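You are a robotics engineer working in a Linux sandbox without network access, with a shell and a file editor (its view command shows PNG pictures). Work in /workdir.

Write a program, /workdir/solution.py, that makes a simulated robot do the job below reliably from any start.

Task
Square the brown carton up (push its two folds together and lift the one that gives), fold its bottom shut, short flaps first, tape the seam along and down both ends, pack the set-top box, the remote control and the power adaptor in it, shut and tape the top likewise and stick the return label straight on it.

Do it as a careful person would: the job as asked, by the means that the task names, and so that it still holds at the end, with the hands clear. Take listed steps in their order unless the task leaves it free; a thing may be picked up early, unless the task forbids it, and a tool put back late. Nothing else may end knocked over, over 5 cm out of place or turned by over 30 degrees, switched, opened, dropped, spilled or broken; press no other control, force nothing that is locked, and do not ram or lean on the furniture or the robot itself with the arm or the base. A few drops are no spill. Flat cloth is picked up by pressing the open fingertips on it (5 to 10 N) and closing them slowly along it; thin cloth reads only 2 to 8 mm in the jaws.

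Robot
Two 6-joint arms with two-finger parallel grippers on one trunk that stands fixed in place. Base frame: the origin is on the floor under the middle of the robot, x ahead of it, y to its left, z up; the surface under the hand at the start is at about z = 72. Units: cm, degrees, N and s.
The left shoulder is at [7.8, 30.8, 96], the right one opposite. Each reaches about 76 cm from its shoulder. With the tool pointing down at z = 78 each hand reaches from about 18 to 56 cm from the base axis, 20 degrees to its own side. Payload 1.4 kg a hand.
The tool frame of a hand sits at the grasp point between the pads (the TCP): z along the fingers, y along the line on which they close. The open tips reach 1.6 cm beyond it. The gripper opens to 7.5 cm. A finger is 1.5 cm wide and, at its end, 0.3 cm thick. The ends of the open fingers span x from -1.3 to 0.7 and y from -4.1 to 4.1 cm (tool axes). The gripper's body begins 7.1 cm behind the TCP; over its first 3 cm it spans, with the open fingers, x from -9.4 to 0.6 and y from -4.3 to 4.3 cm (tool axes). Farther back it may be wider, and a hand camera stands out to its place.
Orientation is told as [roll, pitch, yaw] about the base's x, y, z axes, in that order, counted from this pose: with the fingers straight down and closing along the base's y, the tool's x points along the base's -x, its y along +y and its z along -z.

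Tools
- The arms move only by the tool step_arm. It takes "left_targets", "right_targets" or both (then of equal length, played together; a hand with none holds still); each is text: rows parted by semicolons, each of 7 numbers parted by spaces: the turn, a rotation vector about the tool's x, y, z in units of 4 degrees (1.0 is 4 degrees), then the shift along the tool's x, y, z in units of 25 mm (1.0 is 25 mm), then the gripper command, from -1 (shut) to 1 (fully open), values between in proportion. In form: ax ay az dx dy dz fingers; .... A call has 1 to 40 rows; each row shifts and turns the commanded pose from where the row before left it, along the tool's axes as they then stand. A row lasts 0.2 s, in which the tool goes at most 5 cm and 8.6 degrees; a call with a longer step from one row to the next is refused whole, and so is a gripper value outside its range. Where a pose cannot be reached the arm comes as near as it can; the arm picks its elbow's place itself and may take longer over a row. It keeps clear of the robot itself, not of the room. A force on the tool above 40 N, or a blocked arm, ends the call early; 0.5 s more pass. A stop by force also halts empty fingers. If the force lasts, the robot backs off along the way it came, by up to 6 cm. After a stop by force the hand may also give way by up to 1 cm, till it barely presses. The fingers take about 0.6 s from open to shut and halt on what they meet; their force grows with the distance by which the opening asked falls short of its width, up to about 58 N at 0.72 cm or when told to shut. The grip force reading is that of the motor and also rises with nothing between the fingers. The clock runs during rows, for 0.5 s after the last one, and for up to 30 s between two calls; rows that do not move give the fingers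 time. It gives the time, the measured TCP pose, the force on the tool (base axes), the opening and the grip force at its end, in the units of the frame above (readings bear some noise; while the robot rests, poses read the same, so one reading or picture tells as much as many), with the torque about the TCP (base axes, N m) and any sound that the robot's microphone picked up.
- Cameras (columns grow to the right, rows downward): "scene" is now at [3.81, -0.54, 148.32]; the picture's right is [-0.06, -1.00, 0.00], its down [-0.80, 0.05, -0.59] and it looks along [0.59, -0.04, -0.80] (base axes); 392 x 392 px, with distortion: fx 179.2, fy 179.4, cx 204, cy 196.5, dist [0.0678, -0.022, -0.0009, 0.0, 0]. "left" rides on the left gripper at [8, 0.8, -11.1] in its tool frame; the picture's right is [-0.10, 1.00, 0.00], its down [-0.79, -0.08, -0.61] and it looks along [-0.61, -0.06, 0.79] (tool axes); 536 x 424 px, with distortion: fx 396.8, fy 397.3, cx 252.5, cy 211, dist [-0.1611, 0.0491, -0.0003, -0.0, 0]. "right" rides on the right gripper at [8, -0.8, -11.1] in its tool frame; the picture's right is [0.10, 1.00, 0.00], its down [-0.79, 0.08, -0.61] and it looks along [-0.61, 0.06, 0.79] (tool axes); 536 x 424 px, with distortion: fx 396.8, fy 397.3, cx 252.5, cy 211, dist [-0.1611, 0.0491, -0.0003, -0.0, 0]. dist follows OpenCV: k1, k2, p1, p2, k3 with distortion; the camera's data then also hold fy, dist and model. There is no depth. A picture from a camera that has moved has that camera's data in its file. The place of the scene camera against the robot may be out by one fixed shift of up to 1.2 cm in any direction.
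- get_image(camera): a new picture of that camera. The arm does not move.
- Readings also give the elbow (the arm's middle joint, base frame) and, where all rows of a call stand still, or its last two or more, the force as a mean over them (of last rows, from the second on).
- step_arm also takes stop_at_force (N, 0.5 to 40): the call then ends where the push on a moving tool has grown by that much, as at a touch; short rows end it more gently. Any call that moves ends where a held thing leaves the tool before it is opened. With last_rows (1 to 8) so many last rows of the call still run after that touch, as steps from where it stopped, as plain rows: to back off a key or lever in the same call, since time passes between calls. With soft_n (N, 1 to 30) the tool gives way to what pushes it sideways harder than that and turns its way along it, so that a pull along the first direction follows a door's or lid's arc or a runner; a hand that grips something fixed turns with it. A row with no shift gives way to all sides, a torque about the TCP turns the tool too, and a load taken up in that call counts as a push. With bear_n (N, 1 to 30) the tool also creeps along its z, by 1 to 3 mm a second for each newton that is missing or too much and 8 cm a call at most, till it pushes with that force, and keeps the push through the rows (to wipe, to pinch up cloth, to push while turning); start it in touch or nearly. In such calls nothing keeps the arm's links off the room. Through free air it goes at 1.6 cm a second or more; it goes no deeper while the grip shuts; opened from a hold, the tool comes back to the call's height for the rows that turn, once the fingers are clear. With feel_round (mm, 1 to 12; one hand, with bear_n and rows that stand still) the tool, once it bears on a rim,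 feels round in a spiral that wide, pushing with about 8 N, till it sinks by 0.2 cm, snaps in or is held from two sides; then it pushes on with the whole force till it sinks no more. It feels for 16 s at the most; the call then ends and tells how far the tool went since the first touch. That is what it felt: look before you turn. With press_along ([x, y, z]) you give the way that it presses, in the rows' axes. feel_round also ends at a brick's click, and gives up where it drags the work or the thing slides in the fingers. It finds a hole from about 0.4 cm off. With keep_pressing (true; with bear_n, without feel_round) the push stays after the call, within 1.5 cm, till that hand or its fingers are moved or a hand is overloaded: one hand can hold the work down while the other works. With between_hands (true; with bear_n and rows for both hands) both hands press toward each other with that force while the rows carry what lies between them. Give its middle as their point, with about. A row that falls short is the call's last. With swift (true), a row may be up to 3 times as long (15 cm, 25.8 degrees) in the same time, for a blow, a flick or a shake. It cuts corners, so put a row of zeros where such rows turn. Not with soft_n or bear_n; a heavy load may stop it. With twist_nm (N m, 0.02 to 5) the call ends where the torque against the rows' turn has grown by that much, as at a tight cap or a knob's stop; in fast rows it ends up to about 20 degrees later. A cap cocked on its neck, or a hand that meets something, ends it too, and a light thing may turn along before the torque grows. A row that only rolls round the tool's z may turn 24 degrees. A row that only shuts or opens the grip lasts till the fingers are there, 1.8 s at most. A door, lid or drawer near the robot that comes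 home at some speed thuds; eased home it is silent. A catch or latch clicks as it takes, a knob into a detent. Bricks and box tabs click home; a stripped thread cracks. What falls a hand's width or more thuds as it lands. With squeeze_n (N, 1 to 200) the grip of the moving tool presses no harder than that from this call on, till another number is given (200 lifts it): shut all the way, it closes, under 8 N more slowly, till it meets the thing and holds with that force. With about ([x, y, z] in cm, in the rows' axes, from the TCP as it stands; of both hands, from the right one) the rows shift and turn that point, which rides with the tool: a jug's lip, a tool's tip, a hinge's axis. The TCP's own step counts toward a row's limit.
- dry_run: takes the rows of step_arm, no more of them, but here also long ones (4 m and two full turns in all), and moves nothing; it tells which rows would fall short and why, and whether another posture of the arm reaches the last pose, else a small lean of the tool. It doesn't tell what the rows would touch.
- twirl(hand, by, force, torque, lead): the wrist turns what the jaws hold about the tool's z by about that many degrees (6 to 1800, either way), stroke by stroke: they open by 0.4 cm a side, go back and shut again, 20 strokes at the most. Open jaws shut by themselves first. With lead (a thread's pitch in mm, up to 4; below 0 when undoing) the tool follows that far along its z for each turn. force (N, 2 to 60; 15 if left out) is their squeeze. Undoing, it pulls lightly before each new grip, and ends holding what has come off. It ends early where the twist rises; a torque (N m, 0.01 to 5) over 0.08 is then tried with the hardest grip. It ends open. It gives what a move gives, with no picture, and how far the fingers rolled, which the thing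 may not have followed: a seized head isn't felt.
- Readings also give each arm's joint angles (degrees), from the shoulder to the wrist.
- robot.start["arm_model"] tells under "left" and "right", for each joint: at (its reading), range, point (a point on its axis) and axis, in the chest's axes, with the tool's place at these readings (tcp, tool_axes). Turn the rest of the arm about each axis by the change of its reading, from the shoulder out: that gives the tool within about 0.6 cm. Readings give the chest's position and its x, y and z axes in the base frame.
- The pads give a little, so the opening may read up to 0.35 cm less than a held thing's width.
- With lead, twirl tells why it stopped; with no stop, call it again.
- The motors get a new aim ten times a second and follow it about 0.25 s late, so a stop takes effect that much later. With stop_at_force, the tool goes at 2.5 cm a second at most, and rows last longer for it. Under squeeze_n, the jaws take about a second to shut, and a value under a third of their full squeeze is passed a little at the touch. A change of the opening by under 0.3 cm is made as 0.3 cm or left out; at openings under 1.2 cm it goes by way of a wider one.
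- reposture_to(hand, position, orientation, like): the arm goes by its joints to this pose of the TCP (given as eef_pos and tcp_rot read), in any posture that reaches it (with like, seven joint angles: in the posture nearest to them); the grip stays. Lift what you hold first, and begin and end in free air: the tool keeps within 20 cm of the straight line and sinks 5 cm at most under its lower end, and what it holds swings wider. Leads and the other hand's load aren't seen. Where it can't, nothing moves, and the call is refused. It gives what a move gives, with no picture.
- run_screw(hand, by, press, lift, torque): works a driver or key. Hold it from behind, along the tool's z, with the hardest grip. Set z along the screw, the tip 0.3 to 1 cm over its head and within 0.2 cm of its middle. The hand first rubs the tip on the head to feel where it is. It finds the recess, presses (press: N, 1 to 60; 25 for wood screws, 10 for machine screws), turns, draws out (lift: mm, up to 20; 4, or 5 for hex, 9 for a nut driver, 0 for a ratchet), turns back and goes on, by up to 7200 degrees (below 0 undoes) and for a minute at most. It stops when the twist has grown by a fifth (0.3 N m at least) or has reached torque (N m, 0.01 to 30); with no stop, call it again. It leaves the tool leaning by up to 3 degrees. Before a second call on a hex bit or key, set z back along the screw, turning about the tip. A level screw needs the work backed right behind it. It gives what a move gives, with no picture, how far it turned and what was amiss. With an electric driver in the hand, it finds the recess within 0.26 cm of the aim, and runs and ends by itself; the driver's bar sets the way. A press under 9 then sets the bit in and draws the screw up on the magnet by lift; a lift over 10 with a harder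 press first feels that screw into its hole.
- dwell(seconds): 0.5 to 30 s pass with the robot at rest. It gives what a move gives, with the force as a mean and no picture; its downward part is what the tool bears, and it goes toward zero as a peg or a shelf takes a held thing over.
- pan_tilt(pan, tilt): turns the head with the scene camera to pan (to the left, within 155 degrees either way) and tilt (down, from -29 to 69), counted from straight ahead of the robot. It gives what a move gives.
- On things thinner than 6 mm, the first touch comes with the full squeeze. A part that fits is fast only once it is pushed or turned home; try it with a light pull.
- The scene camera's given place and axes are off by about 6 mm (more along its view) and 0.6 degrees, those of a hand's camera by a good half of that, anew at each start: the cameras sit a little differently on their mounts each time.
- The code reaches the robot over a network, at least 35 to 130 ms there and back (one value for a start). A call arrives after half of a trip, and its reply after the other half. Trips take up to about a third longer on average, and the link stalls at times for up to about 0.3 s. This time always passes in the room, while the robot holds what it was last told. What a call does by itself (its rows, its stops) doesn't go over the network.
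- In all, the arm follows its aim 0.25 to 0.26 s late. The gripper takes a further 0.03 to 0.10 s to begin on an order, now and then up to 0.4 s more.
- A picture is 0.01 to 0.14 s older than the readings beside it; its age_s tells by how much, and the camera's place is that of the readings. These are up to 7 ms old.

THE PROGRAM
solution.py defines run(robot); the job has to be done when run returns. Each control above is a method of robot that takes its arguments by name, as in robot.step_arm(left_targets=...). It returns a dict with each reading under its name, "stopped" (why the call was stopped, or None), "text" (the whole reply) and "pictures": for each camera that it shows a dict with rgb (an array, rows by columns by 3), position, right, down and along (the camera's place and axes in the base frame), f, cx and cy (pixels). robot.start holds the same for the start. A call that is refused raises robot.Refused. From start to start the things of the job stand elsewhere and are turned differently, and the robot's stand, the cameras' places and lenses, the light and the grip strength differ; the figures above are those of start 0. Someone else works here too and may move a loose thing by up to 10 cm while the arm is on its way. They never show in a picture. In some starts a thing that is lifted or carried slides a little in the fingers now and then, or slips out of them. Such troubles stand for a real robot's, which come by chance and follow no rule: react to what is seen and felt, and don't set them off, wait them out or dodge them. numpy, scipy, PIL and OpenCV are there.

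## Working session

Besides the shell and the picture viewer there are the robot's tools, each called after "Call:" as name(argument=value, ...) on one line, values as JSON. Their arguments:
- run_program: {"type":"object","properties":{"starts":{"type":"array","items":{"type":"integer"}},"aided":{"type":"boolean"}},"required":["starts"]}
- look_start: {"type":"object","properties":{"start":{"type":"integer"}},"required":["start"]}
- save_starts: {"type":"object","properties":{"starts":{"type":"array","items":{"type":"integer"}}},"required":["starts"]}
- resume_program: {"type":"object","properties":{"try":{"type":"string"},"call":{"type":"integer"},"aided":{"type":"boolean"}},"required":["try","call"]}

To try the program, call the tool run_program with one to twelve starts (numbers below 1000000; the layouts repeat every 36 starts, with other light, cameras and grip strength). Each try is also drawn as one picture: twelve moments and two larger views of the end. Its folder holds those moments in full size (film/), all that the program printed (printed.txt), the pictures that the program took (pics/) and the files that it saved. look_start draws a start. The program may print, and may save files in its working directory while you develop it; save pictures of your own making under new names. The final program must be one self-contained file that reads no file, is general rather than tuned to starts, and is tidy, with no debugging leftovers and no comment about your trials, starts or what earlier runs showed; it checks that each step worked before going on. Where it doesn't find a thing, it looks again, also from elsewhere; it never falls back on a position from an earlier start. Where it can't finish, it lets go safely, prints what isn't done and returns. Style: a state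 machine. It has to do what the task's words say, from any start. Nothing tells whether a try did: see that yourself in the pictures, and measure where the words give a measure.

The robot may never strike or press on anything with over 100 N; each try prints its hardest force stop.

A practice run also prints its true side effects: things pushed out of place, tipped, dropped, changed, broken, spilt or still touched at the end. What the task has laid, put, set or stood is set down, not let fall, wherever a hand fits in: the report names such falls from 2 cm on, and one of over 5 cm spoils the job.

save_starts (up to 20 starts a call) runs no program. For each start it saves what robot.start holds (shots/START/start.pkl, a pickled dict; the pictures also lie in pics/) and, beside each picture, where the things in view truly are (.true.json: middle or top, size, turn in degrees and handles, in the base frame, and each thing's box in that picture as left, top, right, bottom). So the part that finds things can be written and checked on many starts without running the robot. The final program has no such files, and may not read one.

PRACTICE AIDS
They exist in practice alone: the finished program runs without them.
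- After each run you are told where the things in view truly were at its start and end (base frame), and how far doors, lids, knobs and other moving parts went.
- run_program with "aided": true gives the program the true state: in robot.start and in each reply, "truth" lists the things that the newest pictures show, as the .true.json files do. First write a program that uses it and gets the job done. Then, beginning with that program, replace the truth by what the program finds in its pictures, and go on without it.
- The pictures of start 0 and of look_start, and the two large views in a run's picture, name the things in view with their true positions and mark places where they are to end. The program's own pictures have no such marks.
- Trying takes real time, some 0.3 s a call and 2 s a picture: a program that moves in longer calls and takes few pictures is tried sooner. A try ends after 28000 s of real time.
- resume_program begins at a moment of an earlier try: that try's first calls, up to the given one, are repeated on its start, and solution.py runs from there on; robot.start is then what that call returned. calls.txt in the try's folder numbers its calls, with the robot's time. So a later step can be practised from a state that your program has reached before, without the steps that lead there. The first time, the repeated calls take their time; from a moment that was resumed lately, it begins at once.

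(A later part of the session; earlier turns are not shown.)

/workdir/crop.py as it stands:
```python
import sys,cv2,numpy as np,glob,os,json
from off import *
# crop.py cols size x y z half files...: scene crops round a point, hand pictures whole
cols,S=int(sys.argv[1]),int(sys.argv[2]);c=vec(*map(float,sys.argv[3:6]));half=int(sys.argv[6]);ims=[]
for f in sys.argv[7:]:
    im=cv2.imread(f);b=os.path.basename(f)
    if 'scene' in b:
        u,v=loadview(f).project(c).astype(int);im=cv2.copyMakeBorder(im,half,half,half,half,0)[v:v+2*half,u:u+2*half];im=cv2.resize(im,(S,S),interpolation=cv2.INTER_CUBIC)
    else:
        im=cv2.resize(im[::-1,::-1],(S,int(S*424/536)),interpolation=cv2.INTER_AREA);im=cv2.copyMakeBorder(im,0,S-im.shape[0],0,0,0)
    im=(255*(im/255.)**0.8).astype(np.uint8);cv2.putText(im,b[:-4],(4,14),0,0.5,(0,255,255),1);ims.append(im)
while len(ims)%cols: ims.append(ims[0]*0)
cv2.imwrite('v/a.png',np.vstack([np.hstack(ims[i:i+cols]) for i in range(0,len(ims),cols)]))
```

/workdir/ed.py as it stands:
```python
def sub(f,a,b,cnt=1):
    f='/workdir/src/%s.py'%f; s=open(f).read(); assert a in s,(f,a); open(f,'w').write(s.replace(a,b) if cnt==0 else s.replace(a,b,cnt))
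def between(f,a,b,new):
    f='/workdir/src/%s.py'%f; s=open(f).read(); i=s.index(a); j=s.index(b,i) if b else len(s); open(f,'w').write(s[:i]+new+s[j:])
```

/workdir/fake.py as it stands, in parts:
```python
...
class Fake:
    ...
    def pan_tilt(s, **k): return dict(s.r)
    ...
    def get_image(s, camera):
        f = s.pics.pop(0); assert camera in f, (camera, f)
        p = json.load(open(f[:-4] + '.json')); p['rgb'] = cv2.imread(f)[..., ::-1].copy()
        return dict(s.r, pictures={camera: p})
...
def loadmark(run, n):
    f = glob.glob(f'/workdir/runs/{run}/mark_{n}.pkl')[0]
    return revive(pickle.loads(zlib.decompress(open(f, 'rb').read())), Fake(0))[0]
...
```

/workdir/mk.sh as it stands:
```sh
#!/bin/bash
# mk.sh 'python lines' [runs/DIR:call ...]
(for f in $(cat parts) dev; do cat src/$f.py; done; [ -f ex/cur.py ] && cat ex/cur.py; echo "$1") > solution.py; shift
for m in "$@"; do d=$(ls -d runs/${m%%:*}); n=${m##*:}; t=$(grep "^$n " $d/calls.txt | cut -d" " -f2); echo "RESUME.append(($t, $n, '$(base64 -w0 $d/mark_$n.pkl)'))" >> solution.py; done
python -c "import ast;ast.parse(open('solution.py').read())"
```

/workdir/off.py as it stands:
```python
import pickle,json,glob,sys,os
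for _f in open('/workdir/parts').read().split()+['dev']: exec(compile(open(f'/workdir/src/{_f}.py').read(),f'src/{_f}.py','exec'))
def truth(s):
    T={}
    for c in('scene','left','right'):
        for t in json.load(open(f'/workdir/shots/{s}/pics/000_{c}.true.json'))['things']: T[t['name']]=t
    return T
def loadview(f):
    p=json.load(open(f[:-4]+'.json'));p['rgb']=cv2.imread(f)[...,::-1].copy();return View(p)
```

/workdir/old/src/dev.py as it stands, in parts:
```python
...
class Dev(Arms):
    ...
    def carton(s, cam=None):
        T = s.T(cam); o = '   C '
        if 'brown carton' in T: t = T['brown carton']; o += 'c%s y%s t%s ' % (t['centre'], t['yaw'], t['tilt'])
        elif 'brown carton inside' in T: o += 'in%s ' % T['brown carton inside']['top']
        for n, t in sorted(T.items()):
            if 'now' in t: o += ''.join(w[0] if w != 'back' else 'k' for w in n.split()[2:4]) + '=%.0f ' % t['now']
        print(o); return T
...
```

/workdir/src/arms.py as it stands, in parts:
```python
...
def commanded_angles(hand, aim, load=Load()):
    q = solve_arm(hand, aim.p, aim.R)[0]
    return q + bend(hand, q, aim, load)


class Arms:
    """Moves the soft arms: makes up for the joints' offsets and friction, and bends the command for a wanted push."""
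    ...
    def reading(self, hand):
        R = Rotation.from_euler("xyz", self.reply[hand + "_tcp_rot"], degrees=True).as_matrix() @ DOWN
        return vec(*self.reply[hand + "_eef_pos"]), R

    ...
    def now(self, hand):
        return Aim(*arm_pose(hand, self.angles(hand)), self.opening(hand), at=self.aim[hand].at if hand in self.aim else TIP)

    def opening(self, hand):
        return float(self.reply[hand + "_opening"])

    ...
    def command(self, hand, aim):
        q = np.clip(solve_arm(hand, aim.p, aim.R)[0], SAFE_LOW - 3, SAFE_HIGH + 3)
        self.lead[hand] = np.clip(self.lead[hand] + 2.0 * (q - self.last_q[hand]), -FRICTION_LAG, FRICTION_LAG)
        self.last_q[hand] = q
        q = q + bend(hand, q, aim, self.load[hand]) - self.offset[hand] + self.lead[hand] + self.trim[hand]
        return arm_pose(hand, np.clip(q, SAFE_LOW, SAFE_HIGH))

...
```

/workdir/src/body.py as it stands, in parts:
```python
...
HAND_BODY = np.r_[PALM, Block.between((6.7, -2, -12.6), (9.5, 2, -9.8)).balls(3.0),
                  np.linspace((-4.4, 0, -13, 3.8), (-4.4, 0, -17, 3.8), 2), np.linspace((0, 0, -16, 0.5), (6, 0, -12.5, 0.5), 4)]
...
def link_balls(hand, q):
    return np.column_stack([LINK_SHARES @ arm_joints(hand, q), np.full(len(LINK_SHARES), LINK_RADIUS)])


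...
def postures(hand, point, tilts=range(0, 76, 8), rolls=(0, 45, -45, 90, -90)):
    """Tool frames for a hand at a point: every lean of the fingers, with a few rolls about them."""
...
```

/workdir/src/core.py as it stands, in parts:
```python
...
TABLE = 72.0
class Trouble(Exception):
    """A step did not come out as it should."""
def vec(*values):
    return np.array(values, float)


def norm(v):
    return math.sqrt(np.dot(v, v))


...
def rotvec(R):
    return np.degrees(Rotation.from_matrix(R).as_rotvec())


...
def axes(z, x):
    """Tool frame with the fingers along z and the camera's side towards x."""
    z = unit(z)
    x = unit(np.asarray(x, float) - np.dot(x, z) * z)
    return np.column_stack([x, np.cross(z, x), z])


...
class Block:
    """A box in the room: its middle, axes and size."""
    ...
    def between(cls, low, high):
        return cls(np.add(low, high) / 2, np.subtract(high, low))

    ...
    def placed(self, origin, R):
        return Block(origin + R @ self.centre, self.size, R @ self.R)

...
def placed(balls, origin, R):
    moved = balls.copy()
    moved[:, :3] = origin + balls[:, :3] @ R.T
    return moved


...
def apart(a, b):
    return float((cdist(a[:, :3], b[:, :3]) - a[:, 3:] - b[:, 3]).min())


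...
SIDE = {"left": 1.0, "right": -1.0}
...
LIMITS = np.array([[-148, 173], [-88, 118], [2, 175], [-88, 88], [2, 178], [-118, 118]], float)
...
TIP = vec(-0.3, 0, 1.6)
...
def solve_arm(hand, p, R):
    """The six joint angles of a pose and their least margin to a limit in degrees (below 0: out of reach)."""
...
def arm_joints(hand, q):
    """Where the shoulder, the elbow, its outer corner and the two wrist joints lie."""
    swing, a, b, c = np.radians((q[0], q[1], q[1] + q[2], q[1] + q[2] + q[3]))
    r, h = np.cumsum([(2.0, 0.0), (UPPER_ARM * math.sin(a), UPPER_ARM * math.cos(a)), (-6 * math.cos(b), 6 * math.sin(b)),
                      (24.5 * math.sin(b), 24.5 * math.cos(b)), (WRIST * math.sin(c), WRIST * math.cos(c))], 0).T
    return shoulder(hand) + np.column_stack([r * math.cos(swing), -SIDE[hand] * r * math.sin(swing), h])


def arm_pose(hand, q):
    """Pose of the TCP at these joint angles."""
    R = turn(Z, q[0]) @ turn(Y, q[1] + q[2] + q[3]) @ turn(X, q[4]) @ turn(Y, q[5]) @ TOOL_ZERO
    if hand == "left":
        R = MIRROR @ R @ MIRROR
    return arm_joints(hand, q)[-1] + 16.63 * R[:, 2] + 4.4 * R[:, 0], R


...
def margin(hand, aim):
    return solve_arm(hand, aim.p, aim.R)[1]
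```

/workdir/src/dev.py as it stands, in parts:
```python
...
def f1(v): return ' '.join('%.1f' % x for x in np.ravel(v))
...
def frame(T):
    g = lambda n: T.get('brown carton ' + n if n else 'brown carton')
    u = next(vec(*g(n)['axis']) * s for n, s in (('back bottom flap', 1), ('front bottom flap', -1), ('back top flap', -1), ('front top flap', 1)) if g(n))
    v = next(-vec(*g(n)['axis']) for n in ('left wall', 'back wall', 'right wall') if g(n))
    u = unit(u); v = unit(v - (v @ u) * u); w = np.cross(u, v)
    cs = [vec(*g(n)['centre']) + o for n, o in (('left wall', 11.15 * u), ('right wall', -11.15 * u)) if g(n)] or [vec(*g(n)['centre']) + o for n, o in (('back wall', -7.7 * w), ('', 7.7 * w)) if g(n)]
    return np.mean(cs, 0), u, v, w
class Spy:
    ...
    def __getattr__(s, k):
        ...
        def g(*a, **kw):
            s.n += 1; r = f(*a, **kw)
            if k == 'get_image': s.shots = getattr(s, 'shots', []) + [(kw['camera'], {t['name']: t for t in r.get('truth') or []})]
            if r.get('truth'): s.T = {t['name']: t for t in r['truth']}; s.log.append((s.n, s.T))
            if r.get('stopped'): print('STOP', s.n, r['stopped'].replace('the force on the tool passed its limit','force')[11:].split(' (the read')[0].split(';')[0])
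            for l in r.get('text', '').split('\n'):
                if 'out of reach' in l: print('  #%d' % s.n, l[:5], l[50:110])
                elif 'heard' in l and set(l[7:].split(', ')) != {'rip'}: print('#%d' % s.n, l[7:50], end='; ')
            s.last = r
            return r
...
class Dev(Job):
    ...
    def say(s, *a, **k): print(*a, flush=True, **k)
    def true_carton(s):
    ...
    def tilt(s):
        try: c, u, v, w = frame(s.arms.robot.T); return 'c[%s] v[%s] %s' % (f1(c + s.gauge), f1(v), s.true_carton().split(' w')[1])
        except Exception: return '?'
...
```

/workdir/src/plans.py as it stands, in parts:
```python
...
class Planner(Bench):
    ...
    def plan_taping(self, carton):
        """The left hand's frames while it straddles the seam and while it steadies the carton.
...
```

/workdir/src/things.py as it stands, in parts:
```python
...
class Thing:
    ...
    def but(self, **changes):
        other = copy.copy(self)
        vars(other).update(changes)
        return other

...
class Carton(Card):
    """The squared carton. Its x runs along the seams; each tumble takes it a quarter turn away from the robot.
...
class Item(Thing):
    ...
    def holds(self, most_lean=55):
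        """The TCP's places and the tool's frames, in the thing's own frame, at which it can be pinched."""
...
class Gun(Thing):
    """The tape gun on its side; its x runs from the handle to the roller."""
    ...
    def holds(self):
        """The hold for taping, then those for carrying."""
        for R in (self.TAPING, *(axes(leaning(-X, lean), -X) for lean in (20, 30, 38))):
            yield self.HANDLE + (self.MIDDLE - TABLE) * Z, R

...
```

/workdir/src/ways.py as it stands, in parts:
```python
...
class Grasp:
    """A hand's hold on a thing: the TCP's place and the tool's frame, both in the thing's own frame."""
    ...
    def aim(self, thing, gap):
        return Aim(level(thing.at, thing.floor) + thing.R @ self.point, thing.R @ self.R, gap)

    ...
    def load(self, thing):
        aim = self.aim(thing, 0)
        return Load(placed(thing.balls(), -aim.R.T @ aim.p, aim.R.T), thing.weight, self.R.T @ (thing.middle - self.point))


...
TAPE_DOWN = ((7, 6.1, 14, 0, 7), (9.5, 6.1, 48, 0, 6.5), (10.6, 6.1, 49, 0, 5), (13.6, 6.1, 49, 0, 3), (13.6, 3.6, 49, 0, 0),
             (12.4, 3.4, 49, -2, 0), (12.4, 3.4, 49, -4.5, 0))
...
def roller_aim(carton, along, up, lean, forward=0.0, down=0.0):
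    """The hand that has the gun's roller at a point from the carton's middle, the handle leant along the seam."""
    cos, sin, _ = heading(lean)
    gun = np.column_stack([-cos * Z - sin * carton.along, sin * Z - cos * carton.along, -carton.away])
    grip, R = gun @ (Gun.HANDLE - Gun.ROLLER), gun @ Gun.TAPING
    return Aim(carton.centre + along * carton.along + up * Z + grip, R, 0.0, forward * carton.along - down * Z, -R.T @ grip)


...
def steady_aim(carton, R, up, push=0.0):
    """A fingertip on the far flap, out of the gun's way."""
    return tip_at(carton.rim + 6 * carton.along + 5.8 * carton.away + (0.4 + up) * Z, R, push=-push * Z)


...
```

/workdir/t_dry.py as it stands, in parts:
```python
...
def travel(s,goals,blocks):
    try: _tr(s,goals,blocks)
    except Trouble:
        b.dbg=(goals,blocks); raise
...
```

```bash
cd /workdir && cat > ex/tape2.py <<'E'
def _tilt(s):
    T = s.arms.robot.T; o = ''
    try: c, u, v, w = frame(T); c = c + s.gauge
    except Exception: c = s.carton.centre; o = '? '
    t, n = s.carton.along, s.carton.away; M = np.array([t, n, Z]); h = s.arms.now('right')
    o += 'rol[%s] c[%s] L[%s]' % (f1(M @ (h.point - c)), f1(M @ (c - s.carton.centre)), f1(M @ (s.arms.now('left').tip - c)))
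    g = T.get('blue tape gun')
    if g: o += ' gun[%s]' % f1(M @ (vec(*g['centre']) + s.gauge - h.p - h.R @ Gun.TAPING.T @ (vec(0.3, 0, 0) - Gun.HANDLE)))
    return o + ' ' + s.true_carton().split(' w')[-1]
Dev.tilt = _tilt
_play = Arms.play
def play(a, steps, *x, **k):
    r = _play(a, steps, *x, **k)
    j = JOB[0] if JOB else None
    if j and j.name == 'tape' and 'right' in j.held and a.aim['right'].at is not TIP and norm(a.aim['right'].at - TIP) > 5:
        al = (a.aim['right'].point - j.carton.centre) @ j.carton.along
        if 'left' in steps and 'right' not in steps and (len(steps['left']) > 1) or (abs(al - LAST[0]) > 4):
            LAST[0] = al
            a.robot.get_image(camera='scene'); j.say(a.robot.n, 'L' if 'left' in steps else 'R', j.tilt())
            if al > -5 and 'left' in steps: a.robot.get_image(camera='left')
    return r
Arms.play = play
JOB = []; LAST = [0]
_step = Dev.step
def step(s, st): JOB[:] = [s]; return _step(s, st)
Dev.step = step
E
cp ex/tape2.py ex/cur.py; ./mk.sh "STOP_AT=['check_tape']" 125_start2:513 125_start7:230 125_start4:203; python - <<'E'
import pickle
T=pickle.load(open('/workdir/shots/7/start.pkl','rb')).get('truth')
import json,glob
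for f in glob.glob('/workdir/shots/7/pics/*.true.json'):
    for t in json.load(open(f)):
        if 'gun' in t['name']: print(t)
E
```

```text
Traceback (most recent call last):
  File "<stdin>", line 6, in <module>
TypeError: string indices must be integers, not 'str'
```

Call:
resume_program(try="125_start7", call=230, aided=true)

```text
start 7: the program ran to its end; ended at 566 s after 188 calls; force stops 0; side effects: rt carton is still touched; rt gun is still touched; picture: runs/126_start7/film.png
truly, at the start (base frame, cm): brown carton middle [48.5, -9.6, 72.2], turned -100.0 degrees; set-top box middle [45.8, 9.5, 73.4], turned 164.0 degrees; brown carton inside top [44.4, -8.9, 79.8], turned -100.0 degrees; remote control middle [60.8, 17.8, 73.0], turned 33.0 degrees; power adaptor middle [64.4, 5.8, 73.5], turned 103.0 degrees; return label middle [73.9, 13.3, 79.5], turned -89.0 degrees; brown carton front bottom flap middle [40.0, -8.2, 72.2], turned to 0.0 degrees (shut 90.0, open 0.0); brown carton back bottom flap middle [37.5, -22.9, 73.1], turned to 0.0 degrees (shut 90.0, open 0.0); brown carton left bottom flap middle [41.0, -4.8, 72.8], turned to 0.0 degrees (shut 90.0, open 0.0); brown carton back wall middle [46.0, -24.4, 73.1], turned to 178.0 degrees (shut 90.0, open 0.0); brown carton left wall middle [49.1, -6.2, 72.8], turned to 2.0 degrees (shut 90.0, open 0.0); brown carton front top flap middle [57.0, -11.1, 72.2], turned to 0.0 degrees (shut 90.0, open 0.0); brown carton back top flap middle [54.5, -25.9, 73.1], turned to 0.0 degrees (shut 90.0, open 0.0); brown carton left top flap middle [57.2, -7.6, 72.8], turned to 0.0 degrees (shut 90.0, open 0.0); blue tape gun middle [58.7, -42.3, 74.9], turned 8.0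 degrees
truly, at the end (base frame, cm): blue tape gun middle [57.4, -17.4, 104.9], turned 113.0 degrees; brown carton right wall middle [36.8, -4.3, 85.2], turned to 92.4 degrees (shut 90.0, open 0.0); brown carton back wall middle [35.0, 9.4, 85.0], turned to 87.6 degrees (shut 90.0, open 0.0); brown carton back bottom flap middle [30.8, 7.5, 91.5], turned to 42.5 degrees (shut 90.0, open 0.0); brown carton front bottom flap middle [24.4, 0.7, 88.7], turned to 52.6 degrees (shut 90.0, open 0.0); carton leaflet middle [90.4, -24.1, 85.3], turned -93.0 degrees
truly, parts that move: brown carton front bottom flap turns from 90 (shut) to 0 (open) degrees: 0 at the start, -1.6 to 90.4 on the way, 52.6 at the end; brown carton back bottom flap turns from 90 (shut) to 0 (open) degrees: 0 at the start, -1.6 to 90.3 on the way, 42.5 at the end; brown carton left bottom flap turns from 90 (shut) to 0 (open) degrees: 0 at the start, 0 to 148.6 on the way, 89.6 at the end; brown carton back wall turns from 90 (shut) to 0 (open) degrees: 178 at the start, 45 to 178 on the way, 87.6 at the end; brown carton left wall turns from 90 (shut) to 0 (open) degrees: 2 at the start, 2 to 135 on the way, 92.2 at the end; brown carton front top flap turns from 90 (shut) to 0 (open) degrees: 0 at the start, -7.9 to 3.6 on the way, -3.2 at the end; brown carton back top flap turns from 90 (shut) to 0 (open) degrees: 0 at the start, -5.2 to 1.5 on the way, 0.6 at the end; brown carton left top flap turns from 90 (shut) to 0 (open) degrees: 0 at the start, 0 to 0 on the way, -0 at the end
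(row 1: the arm would meet the other arm; sho
  #372 right arm can: row 1 (row 1: the arm would meet the other arm; sho
  #373 right arm can: row 1 (row 1: the arm would meet the other arm; sho
  #374 right arm can: row 1 (row 1: the arm would meet the other arm; sho
  #375 right arm can: row 1 (row 1: the arm would meet the other arm; sho
  #376 right arm can: row 1 (row 1: the arm would meet the other arm; sho
  #377 right arm can: row 1 (row 1: the arm would meet the other arm; sho
  #378 right arm can: row 1 (row 1: the arm would meet the other arm; sho
  #379 right arm can: row 1 (row 1: the arm would meet the other arm; sho
  #380 right arm can: row 1 (row 1: the arm would meet the other arm; sho
  #381 right arm can: row 1 (row 1: the arm would meet the other arm; sho
  #382 right arm can: row 1 (row 1: the arm would meet the other arm; sho
  #383 right arm can: row 1 (row 1: the arm would meet the other arm; sho
  #384 right arm can: row 1 (row 1: the arm would meet the other arm; sho
  #385 right arm can: row 1 (row 1: the arm would meet the other arm; sho
  #386 right arm can: row 1 (row 1: the arm would meet the other arm; sho
  #387 right arm can: row 1 (row 1: the arm would meet the other arm; sho
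  #388 right arm can: row 1 (row 1: the arm would meet the other arm; sho
  #389 right arm can: row 1 (row 1: the arm would meet the other arm; sho
  #390 right arm can: row 1 (row 1: the arm would meet the other arm; sho
  #391 right arm can: row 1 (row 1: the arm would meet the other arm; sho
  #392 right arm can: row 1 (row 1: the arm would meet the other arm; sho
  #393 right arm can: row 1 (row 1: the arm would meet the other arm; sho
  #394 right arm can: row 1 (row 1: the arm would meet the other arm; sho
  #395 right arm can: row 1 (row 1: the arm would meet the other arm; sho
  #396 right arm can: row 1 (row 1: the arm would meet the other arm; sho
  #397 right arm can: row 1 (row 1: the arm would meet the other arm; sho
400 R rol[-11.5 0.1 5.7] c[15.1 0.7 -0.2] L[-8.2 5.9 5.4] gun[0.2 -1.1 0.2] 92/90 f-,89,53,68
405 R rol[-10.9 0.5 4.6] c[15.3 0.8 -0.2] L[-8.3 5.8 5.3] gun[-0.0 -1.3 0.3] 92/90 f-,-,53,78
the blade was not heard to cut
414 L rol[-11.4 1.3 5.3] c[23.7 0.9 -1.5] L[-16.5 7.8 9.1] gun[-0.1 -1.3 -0.0] 92/90 f90,-,53,53
#416 rip, snap; 417 R rol[-26.4 6.2 9.8] c[23.1 0.8 -1.4] L[-16.0 8.0 8.9] gun[0.3 -0.4 0.1] 92/90 f90,89,53,42
230 tape: T1 @47,-14,135 e[15.6 -17.0 1.4 4.5] w92/90 f90,89,53,42
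Not done: shut and tape its bottom
```

```bash
cd /workdir && grep -v "arm can" runs/126_start7/printed.txt | head -30; grep -m2 "arm can" runs/126_start7/printed.txt; ls runs/126_start7/pics/*.png | xargs -n1 basename | tr '\n' ' '; cat > /tmp/e.py <<'E'
from ed import *
sub('dev','''                if 'out of reach' in l: print('  #%d' % s.n, l[:5], l[50:110])''','''                if 'out of reach' in l:
                    if s.n > s.__dict__.get('short', -9) + 3: print('#%d' % s.n, l[:5], l.split(': ', 2)[-1][:42], end='; ')
                    s.short = s.n''')
E
python - < /tmp/e.py
```

```text
251 R rol[-16.7 0.7 3.7] c[-0.4 -0.0 -0.0] L[60.7 33.0 10.9] gun[0.1 -0.1 0.2] 87/90 f90,90,53,53
253 L rol[-16.8 0.8 3.8] c[-0.4 -0.0 -0.0] L[9.2 -0.3 12.6] gun[0.0 -0.1 0.3] 87/90 f90,90,53,53
262 L rol[-14.2 0.7 0.3] c[-0.8 -0.7 -0.0] L[10.7 0.7 4.7] gun[0.1 -0.1 0.2] 88/90 f91,90,90,53
275 R rol[-11.5 0.9 5.5] c[-0.9 -0.9 -0.0] L[10.7 0.7 4.6] gun[0.0 -0.2 0.4] 88/90 f91,91,90,48
281 R rol[-12.5 0.4 2.4] c[-0.9 -1.0 0.0] L[10.8 0.7 4.5] gun[-0.0 -0.4 0.5] 88/90 f91,91,90,48
285 R rol[-11.6 0.8 3.6] c[-0.1 -0.7 0.4] L[11.2 0.5 3.6] gun[-0.3 -0.6 0.5] 87/90 f91,91,90,50
287 L rol[-11.6 -0.9 2.8] c[3.4 0.5 -0.0] L[9.6 -0.3 6.8] gun[-0.3 -0.5 0.5] 92/90 f91,90,75,53
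#289 snap; 290 L rol[-12.5 -2.8 1.3] c[13.4 1.8 -0.0] L[-7.6 4.1 8.9] gun[0.1 -0.4 0.3] 90/90 f90,89,53,53
296 L rol[-12.8 -2.1 1.3] c[13.7 1.0 -0.0] L[-8.1 6.4 5.3] gun[0.2 -0.5 0.4] 89/90 f90,89,53,60
300 R rol[-12.2 -3.3 0.7] c[14.0 1.0 -0.0] L[-8.3 6.3 5.3] gun[-0.0 -0.7 0.3] 87/90 f90,89,53,59
306 R rol[-13.1 -3.0 3.4] c[14.9 0.9 -0.2] L[-8.1 5.7 5.4] gun[0.2 -1.0 0.3] 92/90 f90,-,53,80
309 R rol[-12.9 -2.6 4.2] c[14.9 0.8 -0.2] L[-8.2 5.8 5.4] gun[0.2 -0.9 0.3] 92/90 f90,-,53,81
400 R rol[-11.5 0.1 5.7] c[15.1 0.7 -0.2] L[-8.2 5.9 5.4] gun[0.2 -1.1 0.2] 92/90 f-,89,53,68
405 R rol[-10.9 0.5 4.6] c[15.3 0.8 -0.2] L[-8.3 5.8 5.3] gun[-0.0 -1.3 0.3] 92/90 f-,-,53,78
the blade was not heard to cut
414 L rol[-11.4 1.3 5.3] c[23.7 0.9 -1.5] L[-16.5 7.8 9.1] gun[-0.1 -1.3 -0.0] 92/90 f90,-,53,53
#416 rip, snap; 417 R rol[-26.4 6.2 9.8] c[23.1 0.8 -1.4] L[-16.0 8.0 8.9] gun[0.3 -0.4 0.1] 92/90 f90,89,53,42
230 tape: T1 @47,-14,135 e[15.6 -17.0 1.4 4.5] w92/90 f90,89,53,42
Not done: shut and tape its bottom
  #308 right arm can: row 1 (row 1: the arm would meet the other arm; sho
  #310 right arm can: row 2 (row 2: the arm would meet the other arm; sho
268_scene.png 274_scene.png 275_right.png 280_scene.png 281_right.png 288_scene.png 290_scene.png 293_scene.png 294_left.png 299_scene.png 312_scene.png 318_scene.png 322_scene.png 324_scene.png 325_left.png 327_scene.png 328_left.png 333_scene.png 334_left.png 337_scene.png 343_scene.png 346_scene.png 439_scene.png 444_scene.png 453_scene.png 454_left.png 456_scene.png 
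```

```bash
cd /workdir && d=runs/126_start7/pics; python crop.py 3 420 47 -14 88 55 $d/294_left.png $d/299_scene.png $d/325_left.png
```

```text
(no output)
```

View /workdir/v/a.png

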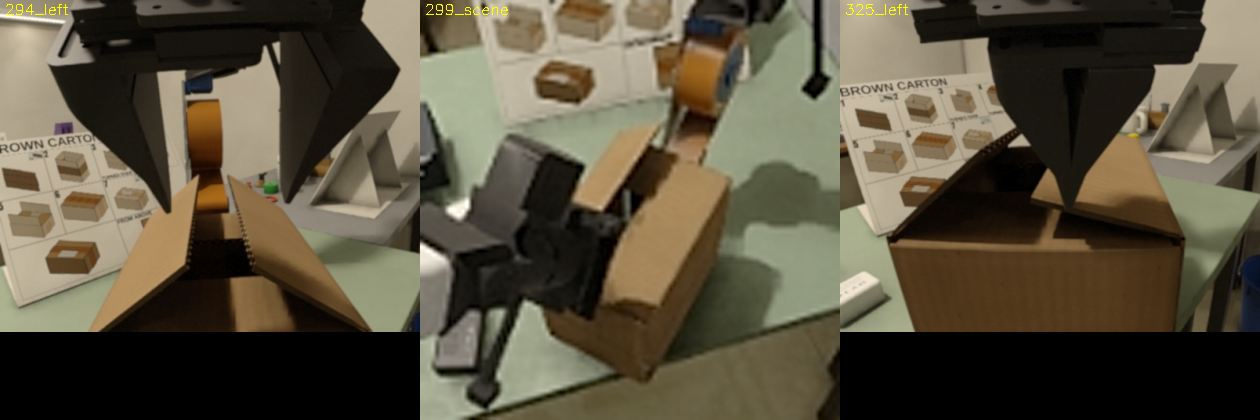

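```bash
cd /workdir && cat > ex/straddle.py <<'E'
def _tilt(s):
    T = s.arms.robot.T; o = ''
    try: c, u, v, w = frame(T); c = c + s.gauge
    except Exception: c = s.carton.centre; o = '? '
    t, n = s.carton.along, s.carton.away; M = np.array([t, n, Z]); h = s.arms.now('left')
    return o + 'c[%s] L[%s] open%.1f ' % (f1(M @ (c - s.carton.centre)), f1(M @ (h.tip - s.carton.centre)), s.arms.opening('left')) + s.true_carton().split(' w')[-1]
Dev.tilt = _tilt
_go = Dev.go
def go(s, ways, **o):
    w = ways.get('left')
    if s.name == 'tape' and isinstance(w, list) and len(w) >= 4:
        s.say(np.array([s.carton.along, s.carton.away, Z]) @ w[0].R)
        for a in [s.arms.aim['left']] + w:
            _go(s, {'left': a}, **o); s.arms.robot.get_image(camera='left'); s.arms.robot.get_image(camera='scene'); s.say(s.tilt())
        s.gave_up = True; raise Trouble('probe')
    _go(s, ways, **o)
Dev.go = go
E
cp ex/straddle.py ex/cur.py; ./mk.sh "" 125_start7:230
```

```text
(no output)
```

Call:
resume_program(try="125_start7", call=230, aided=true)

```text
start 7: the program ran to its end; ended at 424 s after 39 calls; force stops 0; side effects: rt carton front bottom is still touched; rt gun is still touched; picture: runs/127_start7/film.png
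truly, at the start (base frame, cm): brown carton middle [48.5, -9.6, 72.2], turned -100.0 degrees; set-top box middle [45.8, 9.5, 73.4], turned 164.0 degrees; brown carton inside top [44.4, -8.9, 79.8], turned -100.0 degrees; remote control middle [60.8, 17.8, 73.0], turned 33.0 degrees; power adaptor middle [64.4, 5.8, 73.5], turned 103.0 degrees; return label middle [73.9, 13.3, 79.5], turned -89.0 degrees; brown carton front bottom flap middle [40.0, -8.2, 72.2], turned to 0.0 degrees (shut 90.0, open 0.0); brown carton back bottom flap middle [37.5, -22.9, 73.1], turned to 0.0 degrees (shut 90.0, open 0.0); brown carton left bottom flap middle [41.0, -4.8, 72.8], turned to 0.0 degrees (shut 90.0, open 0.0); brown carton back wall middle [46.0, -24.4, 73.1], turned to 178.0 degrees (shut 90.0, open 0.0); brown carton left wall middle [49.1, -6.2, 72.8], turned to 2.0 degrees (shut 90.0, open 0.0); brown carton front top flap middle [57.0, -11.1, 72.2], turned to 0.0 degrees (shut 90.0, open 0.0); brown carton back top flap middle [54.5, -25.9, 73.1], turned to 0.0 degrees (shut 90.0, open 0.0); brown carton left top flap middle [57.2, -7.6, 72.8], turned to 0.0 degrees (shut 90.0, open 0.0); blue tape gun middle [58.7, -42.3, 74.9], turned 8.0 degrees
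truly, at the end (base frame, cm): brown carton middle [40.0, -19.5, 84.4], turned -44.0 degrees; brown carton inside top [45.3, -14.0, 88.6], turned -44.0 degrees; power adaptor middle [64.4, 5.8, 73.5], turned 103.0 degrees; brown carton left bottom flap middle [40.2, -9.1, 88.8], turned to 90.7 degrees (shut 90.0, open 0.0); brown carton left wall middle [37.6, -6.4, 84.4], turned to 87.6 degrees (shut 90.0, open 0.0); blue tape gun middle [61.2, -28.8, 97.9], turned 133.0 degrees; brown carton front bottom flap middle [42.7, -16.7, 89.2], turned to 90.4 degrees (shut 90.0, open 0.0); brown carton back bottom flap middle [49.0, -11.1, 91.5], turned to 53.2 degrees (shut 90.0, open 0.0); brown carton left top flap middle [37.6, -6.4, 76.1], turned to -0.0 degrees (shut 90.0, open 0.0); brown carton back wall middle [51.1, -8.9, 84.4], turned to 92.4 degrees (shut 90.0, open 0.0); brown carton right bottom flap middle [50.9, -19.2, 88.8], turned to 90.4 degrees (shut 90.0, open 0.0); brown carton front top flap middle [40.1, -19.4, 75.8], turned to 2.2 degrees (shut 90.0, open 0.0); brown carton right wall middle [53.6, -22.0, 84.4], turned to 87.6 degrees (shut 90.0, open 0.0); carton leaflet middle [90.4, -24.1, 85.3], turned -93.0 degrees
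truly, parts that move: brown carton front bottom flap turns from 90 (shut) to 0 (open) degrees: 0 at the start, 0 to 90.4 on the way, 90.4 at the end; brown carton back bottom flap turns from 90 (shut) to 0 (open) degrees: 0 at the start, 0 to 71.4 on the way, 53.2 at the end; brown carton left bottom flap turns from 90 (shut) to 0 (open) degrees: 0 at the start, 0 to 90.7 on the way, 90.7 at the end; brown carton back wall turns from 90 (shut) to 0 (open) degrees: 178 at the start, 92.4 to 178 on the way, 92.4 at the end; brown carton left wall turns from 90 (shut) to 0 (open) degrees: 2 at the start, 2 to 87.6 on the way, 87.6 at the end; brown carton front top flap turns from 90 (shut) to 0 (open) degrees: 0 at the start, 0 to 2.2 on the way, 2.2 at the end; brown carton back top flap turns from 90 (shut) to 0 (open) degrees: 0 at the start, -0.6 to 0.5 on the way, -0.6 at the end; brown carton left top flap turns from 90 (shut) to 0 (open) degrees: 0 at the start, 0 to 0 on the way, -0 at the end
[[ 0.74  0.04 -0.67]
 [-0.03  1.    0.02]
 [-0.67  0.   -0.74]]
c[-0.6 -0.4 -0.0] L[8.6 -0.0 10.7] open5.5 87/90 f90,90,53,53
c[-0.6 -0.3 -0.0] L[8.8 -0.1 8.6] open5.5 87/90 f90,90,58,56
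c[-0.6 -0.4 -0.0] L[9.4 -0.2 6.4] open5.0 87/90 f90,90,78,71
c[-0.7 -0.5 -0.0] L[9.9 -0.1 4.7] open4.4 88/90 f91,90,90,53
c[-0.8 -0.6 -0.0] L[10.1 -0.1 4.5] open4.4 88/90 f91,90,90,53
tape: probe
gave up
230 tape: T1 @47,-14,135 e[-0.1 1.0 0.0 -0.6] w88/90 f91,90,90,53
Not done: shut and tape its bottom
```

```bash
cd /workdir && d=runs/127_start7/pics; python crop.py 3 420 47 -14 88 55 $(ls $d/*left.png | tail -5) $(ls $d/*scene.png | tail -1)
```

```text
(no output)
```

View /workdir/v/a.png

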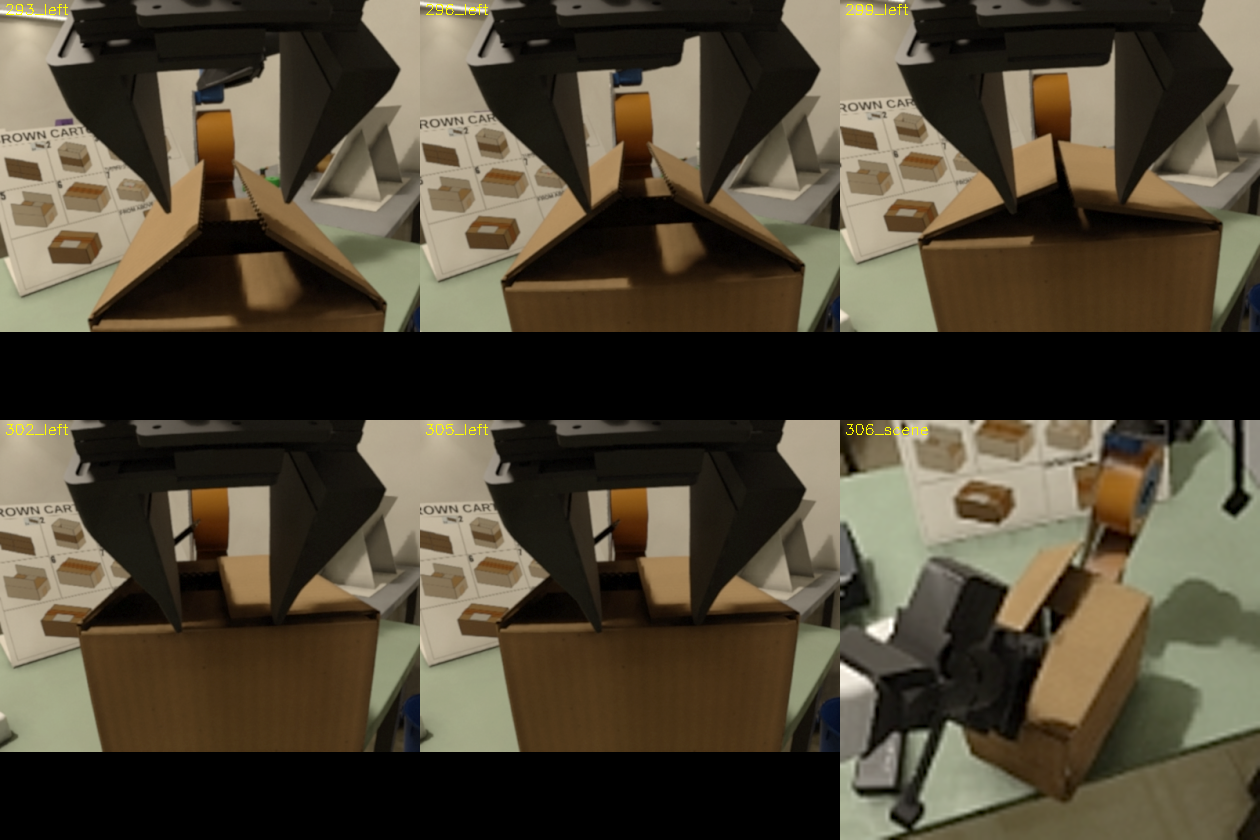

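```bash
cd /workdir && rm -f ex/cur.py; ./mk.sh ""; cat > /tmp/t.py <<'E'
from fake import *
for run,n,ok in (('125_start2',199,0),('125_start4',203,0),('125_start7',230,0),('125_start1',195,1),('125_start5',203,1),('125_start6',215,1),('122_start0',200,1),('125_start1',530,1),('122_start0',560,1),('125_start2',513,1)):
    j=loadmark(run,n); nxt=sorted(int(f.split('_')[-1][:-4]) for f in glob.glob(f'/workdir/runs/{run}/mark_*.pkl')); c=loadmark(run,[k for k in nxt if k>n][0]).carton; j.carton=c
    st,sd,sp=j.plan_taping(c); M=np.array([c.along,c.away,Z])
    gun=Grasp("right",*next(j.gun.holds())).load(j.gun)
    ql=commanded_angles('left',steady_aim(c,sd,0,16)); L=link_balls('left',ql); LH=placed(HAND_BODY,*arm_pose('left',ql))
    o=[]
    for row in TAPE_DOWN:
        qr=commanded_angles('right',roller_aim(c,*row),gun); P=placed(HAND_BODY,*arm_pose('right',qr)); RL=link_balls('right',qr)
        o.append('%.0f/%.0f/%.0f'%(apart(P,L),apart(P,LH),apart(RL,L)))
    print(ok,run,n,'@',f1(c.at[:2]),'%.0f'%c.yaw,'sp%.1f'%sp,'z',M@sd[:,2],'x',M@sd[:,0],*o)
E
python - < /tmp/t.py; sed -n '/^LIMITS/,/^def axes/p' src/core.py | head -5; grep -n "def arm_joints" -A14 src/core.py; python -c "
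import pickle;d=pickle.load(open('/workdir/shots/0/start.pkl','rb'));print(d['arm_model']['left'])"
```

```text
0 125_start2 199 @ 45.8 -14.2 133 sp1.0 z [-0.45 -0.81 -0.37] x [ 0.66 -0.59  0.46] 21/23/28 13/21/20 13/21/20 12/22/19 12/21/19 11/21/19 11/20/19
0 125_start4 203 @ 45.9 -14.0 133 sp1.1 z [-0.45 -0.81 -0.37] x [ 0.88 -0.48  0.  ] 21/27/28 13/23/20 13/23/20 12/24/19 12/23/19 11/22/19 11/22/19
0 125_start7 230 @ 46.6 -14.1 135 sp1.3 z [-0.43 -0.82 -0.37] x [ 0.85 -0.24 -0.46] 20/27/27 13/25/20 13/26/20 12/27/19 12/26/19 12/25/19 11/26/19
1 125_start1 195 @ 45.0 -14.8 133 sp1.2 z [-0.43 -0.82 -0.37] x [ 0.88 -0.47  0.  ] 21/27/28 14/23/20 13/23/20 13/24/20 12/23/19 12/22/19 12/22/19
1 125_start5 203 @ 41.2 -20.5 120 sp0.4 z [-0.53 -0.76 -0.37] x [ 0.22 -0.55  0.8 ] 22/22/28 11/20/18 11/20/18 11/21/17 10/20/17 10/20/17 9/20/17
1 125_start6 215 @ 45.1 -14.1 132 sp1.0 z [-0.46 -0.8  -0.37] x [ 0.66 -0.59  0.46] 21/23/28 13/21/20 12/21/19 12/22/19 11/21/18 11/21/18 11/20/18
1 122_start0 200 @ 45.0 -18.7 127 sp0.6 z [-0.48 -0.79 -0.37] x [ 0.26 -0.54  0.8 ] 23/22/29 13/20/20 13/21/20 13/22/19 12/21/19 12/21/19 11/20/19
1 125_start1 530 @ 45.0 -14.8 132 sp0.6 z [-0.45 -0.81 -0.37] x [ 0.28 -0.53  0.8 ] 20/21/27 12/20/19 11/20/19 10/21/18 10/20/17 10/20/18 10/19/18
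1 122_start0 560 @ 44.8 -14.6 137 sp1.1 z [-0.59 -0.53 -0.62] x [ 0.76 -0.1  -0.64] 16/21/23 13/19/20 13/20/19 11/20/18 12/19/18 13/19/19 13/18/19
1 125_start2 513 @ 45.0 -15.1 131 sp0.3 z [-0.62 -0.69 -0.37] x [ 0.31 -0.65  0.69] 19/20/27 11/17/19 11/18/18 9/19/17 9/18/17 10/17/17 11/17/17
LIMITS = np.array([[-148, 173], [-88, 118], [2, 175], [-88, 88], [2, 178], [-118, 118]], float)
SHOULDER = vec(6, -30, 96)
MIRROR = np.diag([1.0, -1.0, 1.0])
TOOL_ZERO = np.array([[1.0, 0, 0], [0, 0, 1], [0, -1, 0]])
UPPER_ARM, FOREARM, WRIST = 26.4, math.hypot(6.0, 24.5), 7.4
183:def arm_joints(hand, q):
184-    """Where the shoulder, the elbow, its outer corner and the two wrist joints lie."""
185-    swing, a, b, c = np.radians((q[0], q[1], q[1] + q[2], q[1] + q[2] + q[3]))
186-    r, h = np.cumsum([(2.0, 0.0), (UPPER_ARM * math.sin(a), UPPER_ARM * math.cos(a)), (-6 * math.cos(b), 6 * math.sin(b)),
187-                      (24.5 * math.sin(b), 24.5 * math.cos(b)), (WRIST * math.sin(c), WRIST * math.cos(c))], 0).T
188-    return shoulder(hand) + np.column_stack([r * math.cos(swing), -SIDE[hand] * r * math.sin(swing), h])
189-
190-
191-def arm_pose(hand, q):
192-    """Pose of the TCP at these joint angles."""
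193-    R = turn(Z, q[0]) @ turn(Y, q[1] + q[2] + q[3]) @ turn(X, q[4]) @ turn(Y, q[5]) @ TOOL_ZERO
194-    if hand == "left":
195-        R = MIRROR @ R @ MIRROR
196-    return arm_joints(hand, q)[-1] + 16.63 * R[:, 2] + 4.4 * R[:, 0], R
197-
{'at': [-22.66, 6.05, 0.0, 97.74, 75.79, 90.75, -22.49], 'range': [[-148.0, 173.0], [-88.0, 118.0], [0.0, 0.0], [2.0, 175.0], [-88.0, 88.0], [2.0, 178.0], [-118.0, 118.0]], 'point': [[6.0, 30.0, -4.09], [7.85, 30.77, 0.0], [7.85, 30.77, 0.0], [10.41, 31.84, 26.25], [33.69, 41.56, 26.24], [37.39, 43.1, 18.87], [33.75, 41.63, 15.31]], 'axis': [[0.0, 0.0, -1.0], [-0.3852, 0.9228, 0.0], [0.0, 0.0, 0.0], [-0.3852, 0.9228, 0.0], [-0.3852, 0.9228, 0.0], [0.9228, 0.3852, 0.0075], [-0.0019, -0.0149, 0.9999]], 'slides': [False, False, False, False, False, False, False], 'tcp': [29.37, 41.81, 2.21], 'tool_axes': [[-1.0, -0.003, -0.0019], [-0.003, 0.9999, 0.0149], [0.0019, 0.0149, -0.9999]]}
```

```bash
cd /workdir && cat > ex/refuse.py <<'E'
_play = Arms.play
def play(a, steps, *x, **k):
    before = dict(a.sent); goal = {h: a.command(h, s[-1]) for h, s in steps.items()} if False else None
    r = _play(a, steps, *x, **k)
    j = JOB[0]
    if 'other arm' in a.reply['text'] and not getattr(j, 'gave_up', 0):
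        c = j.carton; M = np.array([c.along, c.away, Z])
        print([l for l in a.reply['text'].split('\n') if 'other arm' in l][0])
        Q = {}
        for h in SIDE:
            Q[h] = q = solve_arm(h, *before[h])[0]
            print(h, 'cmd q', f1(q), '| meas', f1(a.reply[h + '_joint angles']), '| tip', f1(M @ (a.now(h).point - c.rim)), 'cmd-meas', f1(M @ (before[h][0] - a.reading(h)[0])))
            print('   joints', [f1(M @ (p - c.rim)) for p in arm_joints(h, q)], 'tcp', f1(M @ (before[h][0] - c.rim)))
        pickle.dump((Q, before), open('q.pkl', 'wb'))
        for cam in ('scene',): a.robot.get_image(camera=cam)
        j.gave_up = True; raise Trouble('probe')
    return r
Arms.play = play
JOB = []
_step = Dev.step
def step(s, st): JOB[:] = [s]; return _step(s, st)
Dev.step = step
E
cp ex/refuse.py ex/cur.py; ./mk.sh "STOP_AT=['check_tape']; AWAY=False" 125_start4:203
```

```text
(no output)
```

Call:
resume_program(try="125_start4", call=203, aided=true)

```text
start 4: the program ran to its end; ended at 432 s after 60 calls; force stops 0; side effects: rt carton back bottom is still touched; rt gun is still touched; picture: runs/128_start4/film.png
truly, at the start (base frame, cm): brown carton middle [49.0, -8.7, 72.2], turned -90.0 degrees; set-top box middle [35.7, 9.8, 73.4], turned -129.0 degrees; brown carton inside top [44.8, -8.7, 79.8], turned -90.0 degrees; remote control middle [52.6, 22.4, 73.0], turned 11.0 degrees; power adaptor middle [46.5, 7.4, 73.5], turned -59.0 degrees; return label middle [63.8, 12.8, 79.5], turned -90.0 degrees; brown carton front bottom flap middle [40.4, -8.7, 72.2], turned to 0.0 degrees (shut 90.0, open 0.0); brown carton left bottom flap middle [40.8, -5.2, 72.8], turned to 0.0 degrees (shut 90.0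, open 0.0); brown carton back bottom flap middle [40.4, -23.7, 73.1], turned to 0.0 degrees (shut 90.0, open 0.0); brown carton left wall middle [49.0, -5.2, 72.8], turned to 2.0 degrees (shut 90.0, open 0.0); brown carton back wall middle [49.0, -23.7, 73.1], turned to 178.0 degrees (shut 90.0, open 0.0); brown carton front top flap middle [57.6, -8.7, 72.2], turned to 0.0 degrees (shut 90.0, open 0.0); brown carton left top flap middle [57.2, -5.2, 72.8], turned to 0.0 degrees (shut 90.0, open 0.0); brown carton back top flap middle [57.6, -23.7, 73.1], turned to 0.0 degrees (shut 90.0, open 0.0); blue tape gun middle [53.4, -46.8, 74.9], turned 10.0 degrees; label feeder middle [67.1, 12.8, 75.7], turned -90.0 degrees
truly, at the end (base frame, cm): brown carton middle [41.5, -18.8, 84.4], turned -45.0 degrees; set-top box middle [35.7, 9.8, 73.4], turned -129.0 degrees; brown carton inside top [47.0, -13.5, 88.6], turned -45.0 degrees; remote control middle [52.6, 22.4, 73.0], turned 11.0 degrees; return label middle [63.8, 12.8, 79.5], turned -90.0 degrees; blue tape gun middle [35.4, -2.7, 103.8], turned -57.0 degrees; brown carton left bottom flap middle [42.0, -8.5, 88.8], turned to 90.1 degrees (shut 90.0, open 0.0); brown carton back bottom flap middle [50.2, -11.2, 89.2], turned to 90.3 degrees (shut 90.0, open 0.0); brown carton left wall middle [39.4, -5.7, 84.4], turned to 87.5 degrees (shut 90.0, open 0.0); brown carton back wall middle [52.9, -8.5, 84.4], turned to 92.5 degrees (shut 90.0, open 0.0); brown carton front bottom flap middle [44.3, -16.2, 89.2], turned to 90.3 degrees (shut 90.0, open 0.0); brown carton right bottom flap middle [52.5, -18.8, 88.8], turned to 90.7 degrees (shut 90.0, open 0.0); brown carton right wall middle [55.1, -21.7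, 84.4], turned to 87.5 degrees (shut 90.0, open 0.0); brown carton front top flap middle [41.5, -18.9, 75.8], turned to -0.2 degrees (shut 90.0, open 0.0); label feeder middle [67.1, 12.8, 75.7], turned -90.0 degrees; carton leaflet middle [86.9, -19.2, 85.3], turned -90.0 degrees
truly, parts that move: brown carton front bottom flap turns from 90 (shut) to 0 (open) degrees: 0 at the start, -1.7 to 90.4 on the way, 90.3 at the end; brown carton left bottom flap turns from 90 (shut) to 0 (open) degrees: 0 at the start, 0 to 148.1 on the way, 90.1 at the end; brown carton back bottom flap turns from 90 (shut) to 0 (open) degrees: 0 at the start, -1.5 to 90.3 on the way, 90.3 at the end; brown carton left wall turns from 90 (shut) to 0 (open) degrees: 2 at the start, 2 to 135 on the way, 87.5 at the end; brown carton back wall turns from 90 (shut) to 0 (open) degrees: 178 at the start, 45 to 178 on the way, 92.5 at the end; brown carton front top flap turns from 90 (shut) to 0 (open) degrees: 0 at the start, -0.5 to 1.5 on the way, -0.2 at the end; brown carton left top flap turns from 90 (shut) to 0 (open) degrees: 0 at the start, 0 to 0 on the way, -0 at the end; brown carton back top flap turns from 90 (shut) to 0 (open) degrees: 0 at the start, 0 to 1.3 on the way, 1.3 at the end
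#262 right the arm would meet the other arm; short by; right hand out of reach, approached as far as the arm can: row 1 (row 1: the arm would meet the other arm; short by 0.5 cm and 0.0 degrees)
left cmd q 26.7 71.6 32.6 74.9 51.2 -46.7 | meas 26.7 63.4 0.0 31.9 74.6 40.2 -44.1 | tip 6.8 6.6 -0.0 cmd-meas 2.3 2.1 -9.0
   joints ['57.5 1.5 6.8', '34.0 10.2 15.1', '32.6 10.7 20.9', '10.4 18.9 14.9', '10.2 19.0 7.5'] tcp 10.1 10.6 -7.5
right cmd q 72.0 -2.1 128.0 -26.0 128.7 -41.0 | meas 70.2 -4.4 0.0 129.1 -24.2 136.4 -38.4 | tip 8.7 -1.4 1.4 cmd-meas 3.8 1.5 -0.4
   joints ['16.5 -38.4 6.8', '16.0 -39.2 33.1', '17.7 -36.1 38.0', '27.4 -18.8 23.6', '30.9 -12.4 22.4'] tcp 24.9 2.8 17.2
tape: probe
gave up
203 tape: T1 @46,-14,133 e[-0.4 0.2 0.0 -1.6] w88/90 f90,91,90,90
Not done: shut and tape its bottom
```

```bash
cd /workdir && cat > ex/cur.py <<'E'
def run(robot):
    arms = Arms(robot); rng = np.random.default_rng(1); out = []
    gun = Grasp("right", *next(Gun().holds())).load(Gun())
    def rows(hand, poses):
        p0, R0 = arms.reading(hand); o = []
        for p, R in poses:
            o.append(' '.join('%.5f' % v for v in (*rotvec(R0.T @ R) / 4, *(R0.T @ (p - p0)) / 2.5, -0.4))); p0, R0 = p, R
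        return '; '.join(o)
    c0 = Carton((45, -15, 0), 135).but(tumbles=1)
    R0 = axes(np.array([c0.along, c0.away, Z]).T @ vec(-.45, -.81, -.37), c0.along)
    blocks = [Block.between((0, -200, 0), (200, 200, TABLE + 12))]
    arms.travel({'left': steady_aim(c0, R0, 6).but(4 * c0.away, gap=0), 'right': roller_aim(c0, 9.5, 10, 48).but(-8 * c0.away, gap=2.2)}, blocks)
    n = 0
    while n < 260:
        c = Carton((rng.uniform(41, 50), rng.uniform(-22, -10), 0), rng.uniform(122, 145)).but(tumbles=int(rng.choice([1, 3])))
        opts = list(postures('left', c.rim, range(36, 80, 8), (0, 30, -30, 60, -60, 90, -90))); R = opts[rng.integers(len(opts))]
        if R[:, 2] @ c.away > -0.3 or margin('left', steady_aim(c, R, 0)) < 3: continue
        ql = commanded_angles('left', steady_aim(c, R, 0, rng.uniform(0, 16)))
        if ((ql < LIMITS[:, 0] + 2) | (ql > LIMITS[:, 1] - 2)).any(): continue
        aim = roller_aim(c, rng.uniform(5, 17), rng.uniform(0, 7), rng.uniform(25, 55))
        way = [aim.but(d * c.away) for d in np.arange(-7, 13, 0.6)]
        way = list(itertools.takewhile(lambda a: margin('right', a) > 1, way))
        if len(way) < 12: continue
        n += 1
        q0 = {h: solve_arm(h, *arms.reading(h))[0] for h in SIDE}; q1 = {'left': ql, 'right': solve_arm('right', way[0].p, way[0].R)[0]}
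        P = {h: [arm_pose(h, q0[h] + (q1[h] - q0[h]) * k / 5) for k in range(1, 6)] for h in SIDE}
        P['right'] += [(a.p, a.R) for a in way]; P['left'] += P['left'][-1:] * len(way)
        try: t = robot.dry_run(left_targets=rows('left', P['left']), right_targets=rows('right', P['right']))['text']
        except robot.Refused as e: t = 'REFUSED ' + str(e)
        if n < 3: print(t[:600])
        out.append((ql, [solve_arm('right', p, R)[0] for p, R in P['right']], t))
    pickle.dump(out, open('dry.pkl', 'wb')); robot.pan_tilt(pan=150, tilt=-20)
E
./mk.sh ""
```

```text
(no output)
```

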